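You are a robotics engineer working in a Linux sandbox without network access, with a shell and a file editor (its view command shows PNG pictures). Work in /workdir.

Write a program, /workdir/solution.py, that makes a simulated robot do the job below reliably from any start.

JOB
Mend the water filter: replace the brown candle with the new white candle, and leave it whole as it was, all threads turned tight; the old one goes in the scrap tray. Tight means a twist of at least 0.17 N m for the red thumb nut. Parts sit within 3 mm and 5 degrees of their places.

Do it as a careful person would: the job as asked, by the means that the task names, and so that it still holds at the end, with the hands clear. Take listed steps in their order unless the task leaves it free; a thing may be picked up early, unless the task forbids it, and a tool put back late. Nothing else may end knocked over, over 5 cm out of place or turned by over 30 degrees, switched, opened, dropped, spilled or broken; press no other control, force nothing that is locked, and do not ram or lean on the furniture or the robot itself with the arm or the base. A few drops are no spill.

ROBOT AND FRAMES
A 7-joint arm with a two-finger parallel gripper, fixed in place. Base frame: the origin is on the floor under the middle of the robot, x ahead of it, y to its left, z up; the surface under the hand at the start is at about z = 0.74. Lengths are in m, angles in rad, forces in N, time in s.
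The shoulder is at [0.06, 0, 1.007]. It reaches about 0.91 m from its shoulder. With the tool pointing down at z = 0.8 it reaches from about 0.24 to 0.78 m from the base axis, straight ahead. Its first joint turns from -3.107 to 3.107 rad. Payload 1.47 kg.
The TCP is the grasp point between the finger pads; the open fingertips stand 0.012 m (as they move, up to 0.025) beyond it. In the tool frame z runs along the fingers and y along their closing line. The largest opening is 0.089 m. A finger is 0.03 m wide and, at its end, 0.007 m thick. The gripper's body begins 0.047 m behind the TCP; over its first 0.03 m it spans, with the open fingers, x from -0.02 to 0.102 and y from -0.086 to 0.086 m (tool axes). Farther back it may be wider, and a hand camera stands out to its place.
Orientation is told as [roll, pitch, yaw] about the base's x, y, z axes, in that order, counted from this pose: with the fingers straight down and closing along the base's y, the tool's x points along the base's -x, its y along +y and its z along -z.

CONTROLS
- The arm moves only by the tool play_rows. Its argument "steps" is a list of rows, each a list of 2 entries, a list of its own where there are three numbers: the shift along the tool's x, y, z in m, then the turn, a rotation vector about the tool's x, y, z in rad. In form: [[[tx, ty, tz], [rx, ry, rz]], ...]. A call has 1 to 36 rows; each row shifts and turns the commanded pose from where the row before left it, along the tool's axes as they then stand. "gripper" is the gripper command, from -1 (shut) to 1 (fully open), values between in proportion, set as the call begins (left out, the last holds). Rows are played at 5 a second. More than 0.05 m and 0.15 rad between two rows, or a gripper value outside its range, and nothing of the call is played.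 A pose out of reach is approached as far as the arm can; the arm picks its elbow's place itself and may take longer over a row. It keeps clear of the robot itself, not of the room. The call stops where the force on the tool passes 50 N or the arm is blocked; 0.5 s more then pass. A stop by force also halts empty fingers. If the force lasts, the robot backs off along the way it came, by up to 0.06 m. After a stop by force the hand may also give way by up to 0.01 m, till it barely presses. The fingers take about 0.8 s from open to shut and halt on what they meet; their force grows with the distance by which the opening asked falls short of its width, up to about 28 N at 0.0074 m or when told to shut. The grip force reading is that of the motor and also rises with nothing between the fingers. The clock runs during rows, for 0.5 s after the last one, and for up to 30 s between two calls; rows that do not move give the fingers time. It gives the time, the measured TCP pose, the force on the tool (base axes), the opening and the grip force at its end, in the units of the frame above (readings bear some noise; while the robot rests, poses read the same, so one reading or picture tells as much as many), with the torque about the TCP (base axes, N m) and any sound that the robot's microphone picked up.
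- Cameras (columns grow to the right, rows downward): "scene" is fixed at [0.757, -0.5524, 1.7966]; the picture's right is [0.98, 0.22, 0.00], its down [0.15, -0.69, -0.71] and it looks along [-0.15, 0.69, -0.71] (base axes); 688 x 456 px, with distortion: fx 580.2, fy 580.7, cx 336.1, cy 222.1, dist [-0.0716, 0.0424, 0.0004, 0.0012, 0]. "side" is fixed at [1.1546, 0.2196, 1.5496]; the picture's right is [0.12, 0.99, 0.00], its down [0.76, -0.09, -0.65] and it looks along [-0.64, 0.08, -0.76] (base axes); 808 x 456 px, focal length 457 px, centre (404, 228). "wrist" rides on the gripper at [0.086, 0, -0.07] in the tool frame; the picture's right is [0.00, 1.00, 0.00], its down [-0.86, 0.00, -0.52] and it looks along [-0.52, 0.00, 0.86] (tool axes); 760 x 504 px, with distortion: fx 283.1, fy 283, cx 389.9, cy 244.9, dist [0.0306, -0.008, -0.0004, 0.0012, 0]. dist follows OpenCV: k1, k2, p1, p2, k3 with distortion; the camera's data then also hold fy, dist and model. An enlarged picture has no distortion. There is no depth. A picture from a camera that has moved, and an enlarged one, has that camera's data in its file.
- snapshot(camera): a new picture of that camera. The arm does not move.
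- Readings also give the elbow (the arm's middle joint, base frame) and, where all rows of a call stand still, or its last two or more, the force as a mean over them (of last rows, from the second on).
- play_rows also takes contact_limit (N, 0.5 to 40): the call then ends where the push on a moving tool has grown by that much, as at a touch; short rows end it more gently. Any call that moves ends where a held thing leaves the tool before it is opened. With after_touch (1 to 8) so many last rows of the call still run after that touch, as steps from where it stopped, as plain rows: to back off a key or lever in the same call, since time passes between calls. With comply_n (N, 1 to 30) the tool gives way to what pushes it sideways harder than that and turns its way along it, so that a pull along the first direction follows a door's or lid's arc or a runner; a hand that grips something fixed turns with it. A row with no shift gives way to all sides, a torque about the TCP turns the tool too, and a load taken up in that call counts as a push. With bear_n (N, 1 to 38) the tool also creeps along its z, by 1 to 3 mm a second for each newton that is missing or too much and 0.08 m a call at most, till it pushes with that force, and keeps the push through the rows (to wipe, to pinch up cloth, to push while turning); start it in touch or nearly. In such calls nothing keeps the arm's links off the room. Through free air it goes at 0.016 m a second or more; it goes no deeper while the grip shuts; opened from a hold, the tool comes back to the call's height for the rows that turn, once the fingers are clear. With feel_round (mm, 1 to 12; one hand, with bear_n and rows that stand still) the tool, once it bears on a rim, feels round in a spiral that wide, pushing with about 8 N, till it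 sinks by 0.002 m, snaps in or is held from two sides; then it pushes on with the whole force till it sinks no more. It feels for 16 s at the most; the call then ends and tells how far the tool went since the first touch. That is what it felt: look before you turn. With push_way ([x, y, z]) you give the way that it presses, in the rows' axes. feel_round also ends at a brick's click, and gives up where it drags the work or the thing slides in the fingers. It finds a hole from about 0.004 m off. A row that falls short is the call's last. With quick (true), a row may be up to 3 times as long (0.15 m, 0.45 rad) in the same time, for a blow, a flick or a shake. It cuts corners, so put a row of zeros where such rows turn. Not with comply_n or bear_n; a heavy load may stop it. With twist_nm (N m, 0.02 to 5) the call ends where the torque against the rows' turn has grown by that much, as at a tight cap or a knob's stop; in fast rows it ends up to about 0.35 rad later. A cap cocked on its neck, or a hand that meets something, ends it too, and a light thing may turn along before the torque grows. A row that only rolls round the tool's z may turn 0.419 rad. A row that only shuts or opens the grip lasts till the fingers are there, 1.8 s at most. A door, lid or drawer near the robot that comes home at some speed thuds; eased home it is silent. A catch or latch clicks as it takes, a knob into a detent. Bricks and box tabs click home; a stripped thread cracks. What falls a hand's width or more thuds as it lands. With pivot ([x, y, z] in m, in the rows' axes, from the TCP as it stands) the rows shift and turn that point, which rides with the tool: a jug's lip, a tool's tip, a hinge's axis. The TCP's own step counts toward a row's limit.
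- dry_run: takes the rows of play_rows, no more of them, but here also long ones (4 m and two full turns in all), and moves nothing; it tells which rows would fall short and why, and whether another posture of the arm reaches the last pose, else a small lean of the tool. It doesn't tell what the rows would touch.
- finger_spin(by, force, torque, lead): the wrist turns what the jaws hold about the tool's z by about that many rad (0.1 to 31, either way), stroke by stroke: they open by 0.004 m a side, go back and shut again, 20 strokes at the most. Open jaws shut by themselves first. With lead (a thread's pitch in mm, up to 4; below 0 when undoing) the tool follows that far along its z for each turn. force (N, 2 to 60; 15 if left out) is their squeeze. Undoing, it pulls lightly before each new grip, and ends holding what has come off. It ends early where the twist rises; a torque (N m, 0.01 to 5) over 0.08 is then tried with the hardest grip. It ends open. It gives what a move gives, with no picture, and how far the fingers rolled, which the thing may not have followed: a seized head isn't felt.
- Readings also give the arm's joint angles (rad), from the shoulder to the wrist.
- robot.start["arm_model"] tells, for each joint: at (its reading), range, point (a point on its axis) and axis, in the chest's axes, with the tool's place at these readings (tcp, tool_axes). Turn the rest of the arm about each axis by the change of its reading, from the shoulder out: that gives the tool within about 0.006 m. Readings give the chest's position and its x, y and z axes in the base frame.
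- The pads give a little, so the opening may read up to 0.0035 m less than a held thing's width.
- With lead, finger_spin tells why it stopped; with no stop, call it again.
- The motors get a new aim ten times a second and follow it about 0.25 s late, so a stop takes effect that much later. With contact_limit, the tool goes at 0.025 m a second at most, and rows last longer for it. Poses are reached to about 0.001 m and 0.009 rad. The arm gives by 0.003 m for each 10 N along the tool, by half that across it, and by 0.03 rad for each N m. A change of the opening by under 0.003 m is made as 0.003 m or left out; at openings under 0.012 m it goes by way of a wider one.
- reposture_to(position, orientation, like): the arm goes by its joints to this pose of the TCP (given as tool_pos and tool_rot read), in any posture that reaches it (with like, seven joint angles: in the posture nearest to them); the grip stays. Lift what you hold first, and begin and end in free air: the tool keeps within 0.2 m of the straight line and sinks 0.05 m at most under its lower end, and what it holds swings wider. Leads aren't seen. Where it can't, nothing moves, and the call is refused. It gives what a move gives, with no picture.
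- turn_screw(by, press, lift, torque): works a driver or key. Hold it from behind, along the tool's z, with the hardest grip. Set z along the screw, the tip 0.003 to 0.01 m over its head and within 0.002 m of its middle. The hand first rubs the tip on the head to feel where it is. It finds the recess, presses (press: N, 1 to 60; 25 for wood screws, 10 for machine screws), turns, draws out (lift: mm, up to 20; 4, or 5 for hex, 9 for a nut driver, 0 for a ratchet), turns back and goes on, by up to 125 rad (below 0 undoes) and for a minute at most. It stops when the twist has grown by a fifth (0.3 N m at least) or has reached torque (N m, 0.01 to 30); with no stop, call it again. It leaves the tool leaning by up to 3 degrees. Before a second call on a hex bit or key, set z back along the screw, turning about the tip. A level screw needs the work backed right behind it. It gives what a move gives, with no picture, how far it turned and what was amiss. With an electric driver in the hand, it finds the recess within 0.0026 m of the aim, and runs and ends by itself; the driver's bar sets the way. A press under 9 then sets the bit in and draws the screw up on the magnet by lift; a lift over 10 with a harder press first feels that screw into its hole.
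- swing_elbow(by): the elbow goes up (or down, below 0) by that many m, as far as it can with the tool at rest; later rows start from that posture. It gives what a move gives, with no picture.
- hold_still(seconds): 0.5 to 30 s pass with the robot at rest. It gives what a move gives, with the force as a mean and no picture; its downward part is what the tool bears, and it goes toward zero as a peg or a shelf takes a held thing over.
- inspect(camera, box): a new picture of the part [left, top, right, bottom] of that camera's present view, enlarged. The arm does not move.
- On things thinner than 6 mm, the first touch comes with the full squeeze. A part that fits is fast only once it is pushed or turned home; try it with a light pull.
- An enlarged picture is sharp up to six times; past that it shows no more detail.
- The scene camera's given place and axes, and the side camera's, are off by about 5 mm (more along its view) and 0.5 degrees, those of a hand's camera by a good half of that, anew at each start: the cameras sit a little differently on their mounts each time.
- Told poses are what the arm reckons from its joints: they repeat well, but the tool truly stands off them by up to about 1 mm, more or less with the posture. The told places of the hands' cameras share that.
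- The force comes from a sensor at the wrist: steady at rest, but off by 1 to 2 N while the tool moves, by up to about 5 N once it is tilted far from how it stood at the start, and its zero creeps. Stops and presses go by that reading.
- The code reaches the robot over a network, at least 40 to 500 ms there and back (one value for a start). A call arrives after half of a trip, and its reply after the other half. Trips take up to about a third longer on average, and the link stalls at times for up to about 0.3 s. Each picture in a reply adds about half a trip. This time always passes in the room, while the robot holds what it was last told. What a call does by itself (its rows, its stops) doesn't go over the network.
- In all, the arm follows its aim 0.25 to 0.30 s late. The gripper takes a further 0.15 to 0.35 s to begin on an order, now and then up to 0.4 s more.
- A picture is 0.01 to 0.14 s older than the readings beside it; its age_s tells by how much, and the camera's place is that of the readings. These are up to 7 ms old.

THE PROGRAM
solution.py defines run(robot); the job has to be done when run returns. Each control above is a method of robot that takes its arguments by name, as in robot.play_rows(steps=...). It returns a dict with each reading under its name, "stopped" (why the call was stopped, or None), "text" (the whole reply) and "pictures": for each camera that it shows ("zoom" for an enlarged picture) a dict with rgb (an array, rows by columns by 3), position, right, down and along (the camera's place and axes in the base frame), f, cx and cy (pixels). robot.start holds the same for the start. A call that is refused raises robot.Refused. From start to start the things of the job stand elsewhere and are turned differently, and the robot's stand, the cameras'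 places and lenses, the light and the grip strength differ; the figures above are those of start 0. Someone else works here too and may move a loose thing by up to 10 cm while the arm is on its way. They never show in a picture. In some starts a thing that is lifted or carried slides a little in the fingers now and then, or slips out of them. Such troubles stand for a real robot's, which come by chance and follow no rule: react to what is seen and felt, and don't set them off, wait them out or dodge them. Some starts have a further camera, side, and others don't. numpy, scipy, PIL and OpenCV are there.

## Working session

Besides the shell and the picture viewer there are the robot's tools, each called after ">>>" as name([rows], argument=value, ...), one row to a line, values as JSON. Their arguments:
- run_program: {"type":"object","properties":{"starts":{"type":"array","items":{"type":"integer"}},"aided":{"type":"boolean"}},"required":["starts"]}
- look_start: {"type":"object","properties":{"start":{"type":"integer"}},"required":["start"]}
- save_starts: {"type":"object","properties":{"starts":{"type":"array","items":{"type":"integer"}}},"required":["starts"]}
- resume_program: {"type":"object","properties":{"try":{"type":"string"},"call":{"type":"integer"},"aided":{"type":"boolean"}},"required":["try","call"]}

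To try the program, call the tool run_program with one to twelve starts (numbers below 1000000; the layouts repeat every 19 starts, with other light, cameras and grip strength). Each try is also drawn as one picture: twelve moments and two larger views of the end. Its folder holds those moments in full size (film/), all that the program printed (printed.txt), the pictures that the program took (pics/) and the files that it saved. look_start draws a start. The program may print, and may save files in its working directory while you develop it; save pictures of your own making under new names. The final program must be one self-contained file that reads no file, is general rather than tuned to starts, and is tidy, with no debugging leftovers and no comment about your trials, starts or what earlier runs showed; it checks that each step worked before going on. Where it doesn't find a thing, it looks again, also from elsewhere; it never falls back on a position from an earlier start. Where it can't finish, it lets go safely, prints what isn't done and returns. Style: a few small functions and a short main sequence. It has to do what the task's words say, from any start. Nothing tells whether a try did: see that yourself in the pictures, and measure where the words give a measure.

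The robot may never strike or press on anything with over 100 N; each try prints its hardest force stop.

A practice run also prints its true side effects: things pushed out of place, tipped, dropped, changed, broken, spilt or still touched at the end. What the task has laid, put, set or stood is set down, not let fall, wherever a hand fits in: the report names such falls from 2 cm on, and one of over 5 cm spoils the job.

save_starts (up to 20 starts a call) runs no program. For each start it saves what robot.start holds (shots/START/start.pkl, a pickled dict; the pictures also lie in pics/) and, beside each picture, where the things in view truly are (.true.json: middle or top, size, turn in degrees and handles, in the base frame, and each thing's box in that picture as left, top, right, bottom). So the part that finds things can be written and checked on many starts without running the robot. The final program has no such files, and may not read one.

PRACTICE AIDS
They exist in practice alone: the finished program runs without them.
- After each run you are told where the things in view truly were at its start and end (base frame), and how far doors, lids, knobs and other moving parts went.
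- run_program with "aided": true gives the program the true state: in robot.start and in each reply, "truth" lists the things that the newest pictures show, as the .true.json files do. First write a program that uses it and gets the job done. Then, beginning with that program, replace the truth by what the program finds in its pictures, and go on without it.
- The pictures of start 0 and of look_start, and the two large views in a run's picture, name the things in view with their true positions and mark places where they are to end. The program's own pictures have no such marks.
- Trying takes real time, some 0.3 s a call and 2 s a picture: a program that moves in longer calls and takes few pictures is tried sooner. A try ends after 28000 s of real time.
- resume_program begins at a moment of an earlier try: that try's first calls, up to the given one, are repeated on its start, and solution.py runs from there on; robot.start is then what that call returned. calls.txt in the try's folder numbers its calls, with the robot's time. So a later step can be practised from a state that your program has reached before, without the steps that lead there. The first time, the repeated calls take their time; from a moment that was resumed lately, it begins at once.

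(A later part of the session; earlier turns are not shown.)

```bash
cd /workdir && python3 w/t5.py 2>&1 | cut -c1-220
```

```text
0 scene 1.4s 0.59 (array([ 2.2, -2. ]), 0) side 2.1s 0.49 (array([-4.2, -2.2]), 0) 
1 scene 1.8s 0.60 (array([7.6, 3.3]), 0) side 1.9s 0.60 (array([ 7.4, -2. ]), 0) 
2 scene 2.0s 0.60 (array([-13.3,  -1.1]), 0) side 1.6s 0.59 (array([ 5.3, -3.5]), 0) 
3 scene 1.3s 0.50 (array([-0.1, -3. ]), 0) side 4.9s 0.52 (array([-0.3, -2.7]), 0) 
4 scene 2.0s 0.55 (array([3.8, 5.7]), 0) side 2.9s 0.56 (array([-6. ,  0.7]), 0) 
5 scene 8.6s 0.49 (array([  4.7, -16.3]), 0) side 1.8s 0.58 (array([9.8, 5.8]), 0) 
6 scene 1.8s 0.56 (array([-0.7, -5.3]), -1) side 2.1s 0.69 (array([3. , 0.4]), 0) 
7 scene 2.6s 0.62 (array([-1.5,  4.7]), 0) side 3.8s 0.60 (array([-1. , -6.4]), 0) 
8 scene 5.1s 0.56 (array([-9.5,  2.6]), 0) side 1.4s 0.55 (array([-3.7,  7.5]), 0) 
9 scene 2.3s 0.59 (array([12.3,  0.4]), 0) side 1.9s 0.59 (array([ 1.5, -0.5]), 0) 
10 scene 1.8s 0.60 (array([-15.4,   9. ]), 0) side 2.1s 0.42 (array([-5.3,  6.3]), 0) 
11 scene 1.9s 0.60 (array([-4.6,  3.9]), 0) side 1.3s 0.53 (array([-1. , -1.3]), 0) 
12 scene 2.3s 0.53 (array([-2.6, -3.1]), 0) side 2.8s 0.56 (array([0.2, 3. ]), 0) 
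13 scene 2.1s 0.56 (array([-3.7, -2.1]), 0) side 3.7s 0.60 (array([-3.4,  0.2]), 0) 
14 scene 2.1s 0.57 (array([-0.6,  1.5]), 0) side 1.9s 0.58 (array([ 5.4, -6.4]), 0) 
15 scene 6.4s 0.53 (array([  7. , -14.1]), 0) side 1.9s 0.58 (array([17.4, -3.6]), 0) 
16 scene 1.8s 0.57 (array([-10. ,  -1.7]), 0) side 2.3s 0.61 (array([0.4, 3.7]), 0) 
17 scene 3.0s 0.61 (array([  3.1, -10.2]), 0) side 1.5s 0.53 (array([-9.4, -4.7]), 0) 
18 scene 3.0s 0.59 (array([2. , 9.1]), 0) side 3.6s 0.47 (array([-12.7,  -0. ]), 0) 
1 1 1.9s 0.81 (array([0. , 2.2]), 0) | white candle 0.0s 0.00 None | tray 0.0s 0.00 None 
1 6 2.6s 0.82 (array([-1.6,  0.6]), 0) | white candle 0.0s 0.00 None | tray 0.0s 0.00 None 
1 7 2.5s 0.73 (array([ 2.5, -2.6]), 0) | white candle 0.0s 0.00 None | tray 0.0s 0.00 None 
5 1 1.4s 0.78 (array([-1.5,  2.1]), 0) | white candle 0.0s 0.00 None | tray 0.0s 0.00 None 
5 6 2.1s 0.85 (array([ 1.4, -2.5]), 0) | white candle 0.0s 0.00 None | tray 0.0s 0.00 None 
5 7 2.4s 0.57 (array([-2.1,  1.5]), 0) | white candle 0.0s 0.00 None | tray 0.0s 0.00 None 
14 1 1.4s 0.83 (array([-1.4,  0.4]), 0) | white candle 0.0s 0.00 None | tray 0.0s 0.00 None 
14 6 2.3s 0.88 (array([0.8, 1.4]), 0) | white candle 0.0s 0.00 None | tray 0.0s 0.00 None 
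14 7 2.0s 0.69 (array([-0.1, -2.4]), 0) | white candle 0.0s 0.00 None | tray 0.0s 0.00 None 
9 1 1.8s 0.79 (array([ 1. , -3.8]), 0) | white candle 0.0s 0.00 None | tray 0.0s 0.00 None 
9 6 2.3s 0.82 (array([-2.6,  3.5]), 0) | white candle 0.0s 0.00 None | tray 0.0s 0.00 None 
9 7 2.5s 0.71 (array([-0.1, -1.7]), 0) | white candle 0.0s 0.00 None | tray 0.0s 0.00 None 
```

>>> run_program(starts=[14,1,6,0,2,3], aided=true)

```text
start 14: the program ran to its end; ended at 884 s after 507 calls; force stops 0; side effects: none; picture: runs/010_start14/film.png
truly, at the start (base frame, m): filter base middle [0.675, 0.259, 0.814], turned -57.0 degrees; white candle middle [0.553, 0.415, 0.78], turned -60.0 degrees; filter housing middle [0.682, 0.263, 0.821], turned -57.0 degrees; red thumb nut middle [0.656, 0.302, 0.88], turned -57.0 degrees; red thumb nut middle [0.707, 0.225, 0.88], turned -57.0 degrees; brown candle middle [0.682, 0.263, 0.81], turned -57.0 degrees; scrap tray top [0.821, 0.159, 0.744], turned -31.0 degrees
truly, at the end (base frame, m): filter base middle [0.676, 0.265, 0.814], turned -52.0 degrees; white candle middle [0.682, 0.269, 0.81], turned -61.0 degrees; filter housing middle [0.462, 0.318, 0.791], turned -57.0 degrees; red thumb nut middle [0.54, 0.26, 0.747], turned 79.0 degrees; red thumb nut middle [0.56, 0.34, 0.747], turned -57.0 degrees; brown candle middle [0.833, 0.16, 0.784], turned -177.0 degrees; scrap tray top [0.821, 0.159, 0.744], turned -31.0 degrees; water filter leaflet middle [0.626, 0.597, 0.883], turned -42.0 degrees; milk powder sachet middle [0.592, 0.192, 0.748], turned -57.0 degrees; lamp shade middle [0.433, 0.807, 0.979], turned to 0.0 degrees (shut -50.0, open 40.0); lamp gooseneck middle [0.371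, 0.841, 0.967], turned to -0.0 degrees (shut -70.0, open 70.0); lunch box lid middle [0.734, 0.796, 0.802], turned -54.0 degrees; can of kidney beans middle [0.938, 0.459, 0.908], turned 65.0 degrees; locking tongue middle [0.932, 0.575, 1.017], turned to -6.0 degrees (shut 0.0, open 60.0); locking tab middle [0.94, 0.567, 1.001], turned to -0.0 degrees (shut 0.0, open 90.0)
truly, parts that move: locking tab turns from 0 (shut) to 90 (open) degrees: -0 at the start, -0 to -0 on the way, -0 at the end; locking tongue turns from 0 (shut) to 60 (open) degrees: -6 at the start, -6 to -6 on the way, -6 at the end; lamp shade turns from -50 (shut) to 40 (open) degrees: 0 at the start, 0 to 0 on the way, 0 at the end; cardboard box lid turns from 0 (shut) to 180 (open) degrees: 179.5 at the start, 179.5 to 179.5 on the way, 179.5 at the end; tuck flap turns from 0 (shut) to 90 (open) degrees: 3 at the start, 3 to 3 on the way, 3 at the end; lamp gooseneck turns from -70 (shut) to 70 (open) degrees: -0 at the start, -0 to -0 on the way, -0 at the end
605 The white candle: it is no longer where it was. Trying again.
878 Stopped: the white candle is nowhere to be seen. Not done: put on the white candle, put on the housing, put on the left nut, put on the right nut, tighten the left nut, tighten the right nut, check the filter.

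start 1: the program ran to its end; ended at 863 s after 533 calls; force stops 2, the hardest at 50 N; side effects: none; picture: runs/010_start1/film.png
truly, at the start (base frame, m): filter base middle [0.566, 0.185, 0.814], turned -42.0 degrees; white candle middle [0.488, 0.342, 0.78], turned -69.0 degrees; filter housing middle [0.572, 0.191, 0.821], turned -42.0 degrees; red thumb nut middle [0.537, 0.222, 0.88], turned -42.0 degrees; red thumb nut middle [0.606, 0.16, 0.88], turned -42.0 degrees; brown candle middle [0.572, 0.191, 0.81], turned -42.0 degrees; scrap tray top [0.748, 0.057, 0.744], turned -22.0 degrees; milk powder sachet middle [0.503, 0.1, 0.748], turned -42.0 degrees
truly, at the end (base frame, m): filter base middle [0.566, 0.185, 0.814], turned -42.0 degrees; white candle middle [0.571, 0.191, 0.81], turned -101.0 degrees; filter housing middle [0.38, 0.34, 0.791], turned -42.0 degrees; red thumb nut middle [0.56, 0.34, 0.747], turned -1.0 degrees; red thumb nut middle [0.439, 0.261, 0.747], turned 125.0 degrees; brown candle middle [0.748, 0.058, 0.784], turned -35.0 degrees; scrap tray top [0.748, 0.057, 0.744], turned -22.0 degrees; milk powder sachet middle [0.503, 0.099, 0.748], turned -42.0 degrees; scrap tray middle [0.748, 0.057, 0.751], turned -22.0 degrees; can of kidney beans middle [0.867, 0.388, 0.908], turned 65.0 degrees; water filter leaflet middle [0.549, 0.519, 0.883], turned -42.0 degrees; crank cap middle [0.986, 0.209, 0.747], turned 38.0 degrees; tall cardboard box middle [0.929, 0.434, 0.885], turned -45.0 degrees; locking tab middle [0.87, 0.496, 1.001], turned to -0.0 degrees (shut 0.0, open 90.0); locking tongue middle [0.861, 0.505, 1.017], turned to -6.0 degrees (shut 0.0, open 60.0); peanut bag middle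 [0.946, 0.453, 0.902], turned -45.0 degrees
truly, parts that move: locking tab turns from 0 (shut) to 90 (open) degrees: -0 at the start, -0 to -0 on the way, -0 at the end; locking tongue turns from 0 (shut) to 60 (open) degrees: -6 at the start, -6 to -6 on the way, -6 at the end; cardboard box lid turns from 0 (shut) to 180 (open) degrees: 179.5 at the start, 179.5 to 179.5 on the way, 179.5 at the end; tuck flap turns from 0 (shut) to 90 (open) degrees: 3 at the start, 3 to 3 on the way, 3 at the end; lamp shade turns from -50 (shut) to 40 (open) degrees: 0 at the start, 0 to 0 on the way, 0 at the end; lamp gooseneck turns from -70 (shut) to 70 (open) degrees: -0 at the start, -0 to -0 on the way, -0 at the end
513 The white candle: the arm was stopped: stopped in row 3: the force on the tool passed its limit at 50 N (the readings are from after the stop); the commanded pose is now the measured one. Trying again.
568 The white candle: it is no longer where it was. Trying again.
589 The white candle: it is no longer where it was. Trying again.
612 The white candle: it is no longer where it was. Trying again.
654 The white candle: the arm was stopped: stopped in row 5: the force on the tool passed its limit at 50 N (the readings are from after the stop); the commanded pose is now the measured one. Trying again.
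691 The white candle: it is no longer where it was. Trying again.
753 The white candle: it is no longer where it was. Trying again.
795 The white candle: it is no longer where it was. Trying again.
855 The white candle: it is no longer where it was. Trying again.
860 Stopped: the white candle would not go to its place. Not done: put on the white candle, put on the housing, put on the left nut, put on the right nut, tighten the left nut, tighten the right nut, check the filter.

start 6: the program ran to its end; ended at 792 s after 480 calls; force stops 2, the hardest at 50 N; side effects: none; picture: runs/010_start6/film.png
truly, at the start (base frame, m): filter base middle [0.463, -0.245, 0.814], turned -84.0 degrees; white candle middle [0.488, -0.047, 0.78], turned -84.0 degrees; filter housing middle [0.47, -0.244, 0.821], turned -84.0 degrees; red thumb nut middle [0.466, -0.198, 0.88], turned -84.0 degrees; red thumb nut middle [0.475, -0.29, 0.88], turned -84.0 degrees; brown candle middle [0.47, -0.244, 0.81], turned -84.0 degrees; scrap tray top [0.486, -0.418, 0.744], turned -79.0 degrees; water filter leaflet middle [0.653, 0.013, 0.883], turned -85.0 degrees; milk powder sachet middle [0.358, -0.265, 0.748], turned -85.0 degrees; locking tongue middle [0.865, -0.203, 1.017], turned to -6.0 degrees (shut 0.0, open 60.0); can of kidney beans middle [0.787, -0.289, 0.908], turned 20.0 degrees
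truly, at the end (base frame, m): filter base middle [0.468, -0.242, 0.814], turned -72.0 degrees; white candle middle [0.476, -0.239, 0.81], turned -71.0 degrees; filter housing middle [0.38, -0.026, 0.791], turned -84.0 degrees; red thumb nut middle [0.44, -0.101, 0.747], turned -99.0 degrees; red thumb nut middle [0.359, -0.181, 0.747], turned -148.0 degrees; brown candle middle [0.486, -0.419, 0.784], turned -84.0 degrees; scrap tray top [0.486, -0.418, 0.744], turned -79.0 degrees; milk powder sachet middle [0.358, -0.265, 0.748], turned -85.0 degrees; scrap tray middle [0.486, -0.418, 0.751], turned -79.0 degrees; water filter leaflet middle [0.653, 0.013, 0.883], turned -85.0 degrees; can of kidney beans middle [0.787, -0.289, 0.908], turned 20.0 degrees; trail meal pouch middle [0.845, -0.301, 0.838], turned -90.0 degrees; locking tab middle [0.865, -0.215, 1.001], turned to -0.0 degrees (shut 0.0, open 90.0)
truly, parts that move: locking tongue turns from 0 (shut) to 60 (open) degrees: -6 at the start, -6 to -6 on the way, -6 at the end; locking tab turns from 0 (shut) to 90 (open) degrees: -0 at the start, -0 to -0 on the way, -0 at the end; cardboard box lid turns from 0 (shut) to 180 (open) degrees: 179.5 at the start, 179.5 to 179.5 on the way, 179.5 at the end; tuck flap turns from 0 (shut) to 90 (open) degrees: 3 at the start, 3 to 3 on the way, 3 at the end; lamp shade turns from -50 (shut) to 40 (open) degrees: 0 at the start, 0 to 0 on the way, 0 at the end
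497 The white candle: it is no longer where it was. Trying again.
538 The white candle: the arm was stopped: stopped in row 4: the force on the tool passed its limit at 50 N (the readings are from after the stop); the commanded pose is now the measured one. Trying again.
580 The white candle: it is no longer where it was. Trying again.
621 The white candle: it is no longer where it was. Trying again.
647 The white candle: it is no longer where it was. Trying again.
691 The white candle: it is no longer where it was. Trying again.
736 The white candle: the arm was stopped: stopped in row 4: the force on the tool passed its limit at 50 N (the readings are from after the stop); the commanded pose is now the measured one. Trying again.
759 The white candle: it is no longer where it was. Trying again.
785 The white candle: it is no longer where it was. Trying again.
789 Stopped: the white candle would not go to its place. Not done: put on the white candle, put on the housing, put on the left nut, put on the right nut, tighten the left nut, tighten the right nut, check the filter.

start 0: the program ran to its end; ended at 786 s after 536 calls; force stops 1, the hardest at 50 N; side effects: none; picture: runs/010_start0/film.png
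truly, at the start (base frame, m): filter base middle [0.61, 0.288, 0.814], turned -49.0 degrees; white candle middle [0.502, 0.402, 0.78], turned -48.0 degrees; filter housing middle [0.616, 0.293, 0.821], turned -49.0 degrees; red thumb nut middle [0.586, 0.328, 0.88], turned -49.0 degrees; red thumb nut middle [0.646, 0.258, 0.88], turned -49.0 degrees; brown candle middle [0.616, 0.293, 0.81], turned -49.0 degrees; scrap tray top [0.789, 0.212, 0.744], turned -29.0 degrees; milk powder sachet middle [0.536, 0.212, 0.748], turned -50.0 degrees
truly, at the end (base frame, m): filter base middle [0.609, 0.29, 0.814], turned -47.0 degrees; white candle middle [0.614, 0.295, 0.81], turned -45.0 degrees; filter housing middle [0.4, 0.359, 0.791], turned -49.0 degrees; red thumb nut middle [0.478, 0.301, 0.747], turned 155.0 degrees; red thumb nut middle [0.618, 0.139, 0.747], turned -137.0 degrees; brown candle middle [0.785, 0.213, 0.784], turned -140.0 degrees; scrap tray top [0.789, 0.212, 0.744], turned -29.0 degrees; milk powder sachet middle [0.536, 0.212, 0.748], turned -50.0 degrees; scrap tray middle [0.789, 0.212, 0.751], turned -29.0 degrees; water filter leaflet middle [0.569, 0.584, 0.883], turned -44.0 degrees; can of kidney beans middle [0.867, 0.459, 0.908], turned 65.0 degrees; trail meal pouch middle [0.916, 0.492, 0.838], turned -45.0 degrees; locking tab middle [0.87, 0.567, 1.001], turned to -0.0 degrees (shut 0.0, open 90.0); locking tongue middle [0.861, 0.575, 1.017], turned to -6.0 degrees (shut 0.0, open 60.0); tall cardboard box middle [0.929, 0.505, 0.885], turned -45.0 degrees; peanut bag middle [0.946, 0.523, 0.902], turned -45.0 degrees
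truly, parts that move: locking tab turns from 0 (shut) to 90 (open) degrees: -0 at the start, -0 to -0 on the way, -0 at the end; locking tongue turns from 0 (shut) to 60 (open) degrees: -6 at the start, -6 to -6 on the way, -6 at the end; cardboard box lid turns from 0 (shut) to 180 (open) degrees: 179.5 at the start, 179.5 to 179.5 on the way, 179.5 at the end; tuck flap turns from 0 (shut) to 90 (open) degrees: 3 at the start, 3 to 3 on the way, 3 at the end; lamp shade turns from -50 (shut) to 40 (open) degrees: 0 at the start, 0 to 0 on the way, 0 at the end
474 The white candle: the arm was stopped: stopped in row 4: the force on the tool passed its limit at 50 N (the readings are from after the stop); the commanded pose is now the measured one. Trying again.
507 The white candle: it is no longer where it was. Trying again.
544 The white candle: it is no longer where it was. Trying again.
598 The white candle: it is no longer where it was. Trying again.
637 The white candle: it is no longer where it was. Trying again.
673 The white candle: it is no longer where it was. Trying again.
710 The white candle: it is no longer where it was. Trying again.
744 The white candle: it is no longer where it was. Trying again.
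781 The white candle: it is no longer where it was. Trying again.
783 Stopped: the white candle would not go to its place. Not done: put on the white candle, put on the housing, put on the left nut, put on the right nut, tighten the left nut, tighten the right nut, check the filter.

start 2: the program ran to its end; ended at 866 s after 536 calls; force stops 3, the hardest at 50 N; side effects: none; picture: runs/010_start2/film.png
truly, at the start (base frame, m): filter base middle [0.615, 0.326, 0.814], turned -45.0 degrees; white candle middle [0.477, 0.384, 0.78], turned -47.0 degrees; filter housing middle [0.621, 0.331, 0.821], turned -45.0 degrees; red thumb nut middle [0.588, 0.364, 0.88], turned -45.0 degrees; red thumb nut middle [0.653, 0.299, 0.88], turned -45.0 degrees; brown candle middle [0.621, 0.331, 0.81], turned -45.0 degrees; scrap tray top [0.727, 0.224, 0.744], turned -44.0 degrees; milk powder sachet middle [0.513, 0.244, 0.748], turned -57.0 degrees
truly, at the end (base frame, m): filter base middle [0.614, 0.323, 0.814], turned -47.0 degrees; white candle middle [0.62, 0.329, 0.81], turned -50.0 degrees; filter housing middle [0.619, 0.099, 0.791], turned -45.0 degrees; red thumb nut middle [0.599, 0.199, 0.747], turned -140.0 degrees; red thumb nut middle [0.439, 0.318, 0.747], turned -99.0 degrees; brown candle middle [0.727, 0.224, 0.784], turned -15.0 degrees; scrap tray top [0.727, 0.224, 0.744], turned -44.0 degrees; scrap tray middle [0.727, 0.224, 0.751], turned -44.0 degrees; can of kidney beans middle [0.831, 0.494, 0.908], turned 65.0 degrees; milk powder sachet middle [0.513, 0.244, 0.748], turned -57.0 degrees; trail meal pouch middle [0.881, 0.527, 0.838], turned -45.0 degrees; tall cardboard box middle [0.894, 0.54,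 0.885], turned -45.0 degrees; crank cap middle [0.951, 0.315, 0.747], turned 38.0 degrees; locking tab middle [0.834, 0.602, 1.001], turned to -0.0 degrees (shut 0.0, open 90.0); water filter leaflet middle [0.55, 0.624, 0.883], turned -45.0 degrees; locking tongue middle [0.826, 0.611, 1.017], turned to -6.0 degrees (shut 0.0, open 60.0)
truly, parts that move: locking tongue turns from 0 (shut) to 60 (open) degrees: -6 at the start, -6 to -6 on the way, -6 at the end; locking tab turns from 0 (shut) to 90 (open) degrees: -0 at the start, -0 to -0 on the way, -0 at the end; cardboard box lid turns from 0 (shut) to 180 (open) degrees: 179.5 at the start, 179.5 to 179.5 on the way, 179.5 at the end; tuck flap turns from 0 (shut) to 90 (open) degrees: 3 at the start, 3 to 3 on the way, 3 at the end
511 The white candle: it is no longer where it was. Trying again.
550 The white candle: the arm was stopped: stopped in row 4: the force on the tool passed its limit at 50 N (the readings are from after the stop); the commanded pose is now the measured one. Trying again.
587 The white candle: the arm was stopped: stopped in row 5: the force on the tool passed its limit at 50 N (the readings are from after the stop); the commanded pose is now the measured one. Trying again.
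646 The white candle: it is no longer where it was. Trying again.
687 The white candle: the arm was stopped: stopped in row 5: the force on the tool passed its limit at 50 N (the readings are from after the stop); the commanded pose is now the measured one. Trying again.
707 The white candle: it is no longer where it was. Trying again.
781 The white candle: it is no longer where it was. Trying again.
820 The white candle: it is no longer where it was. Trying again.
857 The white candle: it is no longer where it was. Trying again.
862 Stopped: the white candle would not go to its place. Not done: put on the white candle, put on the housing, put on the left nut, put on the right nut, tighten the left nut, tighten the right nut, check the filter.

start 3: the program ran to its end; ended at 1017 s after 758 calls; force stops 0; side effects: none; picture: runs/010_start3/film.png
truly, at the start (base frame, m): filter base middle [0.575, 0.161, 0.814], turned -45.0 degrees; white candle middle [0.469, 0.345, 0.78], turned -18.0 degrees; filter housing middle [0.581, 0.167, 0.821], turned -45.0 degrees; red thumb nut middle [0.549, 0.199, 0.88], turned -45.0 degrees; red thumb nut middle [0.613, 0.134, 0.88], turned -45.0 degrees; brown candle middle [0.581, 0.167, 0.81], turned -45.0 degrees; scrap tray top [0.742, 0.034, 0.744], turned -44.0 degrees; milk powder sachet middle [0.507, 0.08, 0.748], turned -46.0 degrees
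truly, at the end (base frame, m): filter base middle [0.575, 0.161, 0.814], turned -45.0 degrees; white candle middle [0.581, 0.167, 0.81], turned -19.0 degrees; filter housing middle [0.581, 0.167, 0.821], turned -46.0 degrees; red thumb nut middle [0.548, 0.199, 0.88], turned 101.0 degrees; red thumb nut middle [0.613, 0.134, 0.88], turned -169.0 degrees; brown candle middle [0.741, 0.034, 0.784], turned -46.0 degrees; scrap tray top [0.742, 0.034, 0.744], turned -44.0 degrees; milk powder sachet middle [0.507, 0.08, 0.748], turned -45.0 degrees; scrap tray middle [0.742, 0.034, 0.751], turned -44.0 degrees
truly, parts that move: locking tab turns from 0 (shut) to 90 (open) degrees: -0 at the start, -0 to -0 on the way, -0 at the end; locking tongue turns from 0 (shut) to 60 (open) degrees: -6 at the start, -6 to -6 on the way, -6 at the end; cardboard box lid turns from 0 (shut) to 180 (open) degrees: 179.5 at the start, 179.5 to 179.5 on the way, 179.5 at the end; tuck flap turns from 0 (shut) to 90 (open) degrees: 3 at the start, 3 to 3 on the way, 3 at the end; lamp shade turns from -50 (shut) to 40 (open) degrees: 0 at the start, 0 to 0 on the way, 0 at the end; lamp gooseneck turns from -70 (shut) to 70 (open) degrees: -0 at the start, -0 to -0 on the way, -0 at the end
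1017 The filter is mended.
```

```bash
cd /workdir; for s in 14 1 6 0 2 3; do echo == $s; grep -A14 "mount_part" runs/010_start$s/log.txt | head -22 | grep -v true | cut -c1-150; done
```

```text
== 14
 527.2   mount_part (-0.0004 -0.0004 -0.0749 y1.00 t0.01)
 532.0    fit blue+brass+6 0.86 (0.6812 0.2643 0.7400 y-1.00 t0.00) d [-0.2 -0.2  0. ] d035
 532.0    best blue+white 9 0.2s 0.68 (0.0004 -0.0004 -0.0755 y0.99 t0.01) d036
 542.0    . 22 4 [0.6812, 0.265, 0.8744] j7 -1.676 F [0.3, 0.2, -0.7] T 0.0 o 0.0355 27.9 
 548.3    . 17 4 [0.6813, 0.2645, 0.8615] j7 -1.672 F [0.3, 0.2, -1.0] T -0.01 o 0.0355 28.3 stopped in row 9: the force on the tool changed by
 549.8    best blue+white 9 0.2s 0.64 (0.0008 -0.0002 -0.0795 y0.97 t0.10) d037
 555.0    . 1 4 [0.6777, 0.27, 0.8768] j7 -1.616 F [0.4, 0.4, -0.7] T -0.01 o 0.0355 27.6 
 562.7    . 17 4 [0.6777, 0.2698, 0.8523] j7 -1.595 F [0.9, 0.2, -1.3] T -0.02 o 0.0355 27.9 stopped in row 16: the force on the tool changed b
 562.7    release (0.0008 -0.0002 -0.0795 y0.97 t0.10)
 573.0   fit blue+brass+8 0.83 (0.6815 0.2643 0.7400 y-1.00 t0.00) d [0.3 0.  0. ] d038
 573.0   fit blue+white 0.36 (0.6816 0.2643 0.7714 y-1.00 t0.00) d [0.1 0.  1.4] d039
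== 1
 456.8   mount_part (0.0007 -0.0003 -0.0755 y0.18 t0.01)
 461.2    fit blue+brass+6 0.87 (0.5702 0.1921 0.7401 y-0.73 t0.00) d [-0.4  0.4  0. ] d032
 461.2    best blue+white 9 0.2s 0.66 (0.0008 -0.0002 -0.0757 y0.15 t0.01) d033
 470.4    . 22 4 [0.5693, 0.1925, 0.8747] j7 -1.792 F [0.3, 0.0, -0.8] T 0.0 o 0.0355 28.7 
 478.0    . 17 4 [0.5704, 0.1925, 0.8455] j7 -1.752 F [0.7, -1.1, 0.5] T 0.0 o 0.0355 28.2 stopped in row 17: the force on the tool changed b
 478.0    release (0.0008 -0.0002 -0.0757 y0.15 t0.01)
 485.5   fit blue+brass+8 0.83 (0.5706 0.1920 0.7401 y-0.73 t0.00) d [ 0.4 -0.1  0. ] d034
 485.5   fit blue+white 0.32 (0.5707 0.1921 0.7701 y-0.73 t0.00) d [0.  0.1 0. ] d035
 485.5   search white candle 
 491.2    best blue+white 12 0.2s 0.59 (0.5898 0.2125 0.7883 y-0.97 t1.57) d036
 506.0    best blue+white 31 0.6s 0.51 (0.5950 0.1994 0.7656 y-1.34 t1.10) d037
== 6
 442.4   mount_part (0.0002 -0.0003 -0.0746 y1.38 t0.01)
 447.7    fit blue+brass+6 0.90 (0.4704 -0.2427 0.7400 y-1.49 t0.00) d [-0.2  0.4  0. ] d033
 447.7    best blue+white 9 0.2s 0.73 (0.0000 -0.0002 -0.0743 y1.36 t0.01) d034
 456.3    . 22 4 [0.4705, -0.2426, 0.8734] j7 -2.208 F [-0.1, 0.2, -0.7] T 0.02 o 0.0356 27.7 
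 463.5    . 17 4 [0.4705, -0.2433, 0.8448] j7 -2.213 F [-0.4, 0.4, 0.4] T 0.01 o 0.0356 27.9 stopped in row 17: the force on the tool changed b
 463.5    release (0.0000 -0.0002 -0.0743 y1.36 t0.01)
 470.2   fit blue+brass+8 0.86 (0.4705 -0.2431 0.7400 y-1.49 t0.00) d [ 0.1 -0.3  0. ] d035
 470.2   fit blue+white 0.43 (0.4707 -0.2431 0.7706 y-1.49 t0.00) d [0.2 0.  0.6] d036
 470.2   search white candle 
 476.3    best blue+white 18 0.2s 0.59 (0.4993 -0.2328 0.7883 y-1.41 t1.57) d037
 490.5    best blue+white 34 0.7s 0.51 (0.4929 -0.2569 0.7686 y-2.14 t1.17) d038
== 0
 421.4   mount_part (0.0002 0.0002 -0.0759 y0.81 t0.00)
 426.4    fit blue+brass+6 0.87 (0.6166 0.2925 0.7402 y-0.88 t0.00) d [-0.2  0.2  0. ] d033
 426.4    best blue+white 9 0.2s 0.77 (-0.0001 0.0002 -0.0755 y0.81 t0.00) d034
 434.7    . 22 4 [0.616, 0.292, 0.8746] j7 -1.714 F [-0.1, -0.1, -1.0] T 0.01 o 0.0356 28.0 
 441.9    . 17 4 [0.6168, 0.2921, 0.8458] j7 -1.71 F [1.4, -0.6, 0.4] T 0.0 o 0.0356 28.0 stopped in row 17: the force on the tool changed b
 441.9    release (-0.0001 0.0002 -0.0755 y0.81 t0.00)
 448.8   fit blue+brass+8 0.83 (0.6170 0.2924 0.7402 y-0.88 t0.00) d [ 0.4 -0.1  0. ] d035
 448.8   fit blue+white 0.40 (0.6170 0.2924 0.7749 y-0.88 t0.00) d [ 0.1 -0.   4.7] d036
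 448.8   search white candle 
 454.6    best blue+white 12 0.2s 0.64 (0.6350 0.3146 0.7883 y-0.85 t1.57) d037
 466.8    best blue+white 34 0.7s 0.54 (0.6444 0.2926 0.7577 y-1.54 t1.19) d038
== 2
 452.4   mount_part (0.0004 0.0003 -0.0748 y0.76 t0.01)
 456.8    fit blue+brass+6 0.88 (0.6206 0.3316 0.7402 y-0.80 t0.00) d [0.1 0.3 0. ] d033
 456.8    best blue+white 9 0.2s 0.74 (0.0006 0.0001 -0.0741 y0.75 t0.02) d034
 465.6    . 22 4 [0.6213, 0.3313, 0.8737] j7 -1.7 F [0.0, 0.1, -0.7] T 0.02 o 0.0356 28.0 
 473.8    . 17 4 [0.6208, 0.331, 0.845] j7 -1.709 F [0.5, -0.1, 0.4] T 0.01 o 0.0356 27.5 stopped in row 17: the force on the tool changed b
 473.8    release (0.0006 0.0001 -0.0741 y0.75 t0.02)
 482.7   fit blue+brass+8 0.85 (0.6205 0.3312 0.7402 y-0.80 t0.00) d [-0.1 -0.4  0. ] d035
 482.7   fit blue+white 0.35 (0.6206 0.3313 0.7705 y-0.80 t0.00) d [0.1 0.1 0.3] d036
 482.7   search white candle 
 489.1    best blue+white 15 0.2s 0.52 (0.6032 0.3073 0.7883 y2.72 t1.57) d037
 502.9    best blue+white 26 0.6s 0.55 (0.6219 0.3768 0.8767 y-0.25 t2.32) d038
== 3
 417.9   mount_part (0.0001 0.0003 -0.0748 y0.78 t0.01)
 423.5    fit blue+brass+6 0.83 (0.5809 0.1679 0.7401 y-0.80 t0.00) d [-0.3  0.9  0. ] d032
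 423.5    best blue+white 9 0.2s 0.64 (0.0001 0.0010 -0.0743 y0.73 t0.01) d033
 432.0    . 22 4 [0.5801, 0.1675, 0.8734] j7 -1.843 F [0.6, -0.2, -0.9] T 0.01 o 0.0351 28.3 
 439.0    . 17 4 [0.5806, 0.1669, 0.8452] j7 -1.822 F [1.7, -0.5, -0.1] T 0.01 o 0.0351 27.9 stopped in row 16: the force on the tool changed b
 439.0    release (0.0001 0.0010 -0.0743 y0.73 t0.01)
 444.8   fit blue+brass+8 0.83 (0.5813 0.1672 0.7401 y-0.79 t0.00) d [ 0.3 -0.7  0. ] d034
 444.8   fit blue+white 0.52 (0.5812 0.1673 0.7681 y-0.79 t0.00) d [-0.   0.1 -2. ] d035
 444.8  put_on housing 
 448.0   fit blue+glass 0.86 (0.4022 0.1588 0.7406 y-0.79 t0.00) d [ 0.3 -0.2  0. ] d036
--
 467.8   mount_part (0.0004 -0.0002 -0.0844 y-0.00 t0.00)
 471.9    fit blue+brass+8 0.88 (0.5809 0.1674 0.7401 y-0.79 t0.00) d [-0.4  0.2  0. ] d038
 471.9    best blue+glass 9 0.1s 0.80 (-0.0027 -0.0000 -0.0848 y-0.00 t0.03) d039
 480.4    . 22 4 [0.5801, 0.1683, 0.8875] j7 -1.829 F [0.6, 0.1, -1.2] T 0.0 o 0.056 27.5 
```

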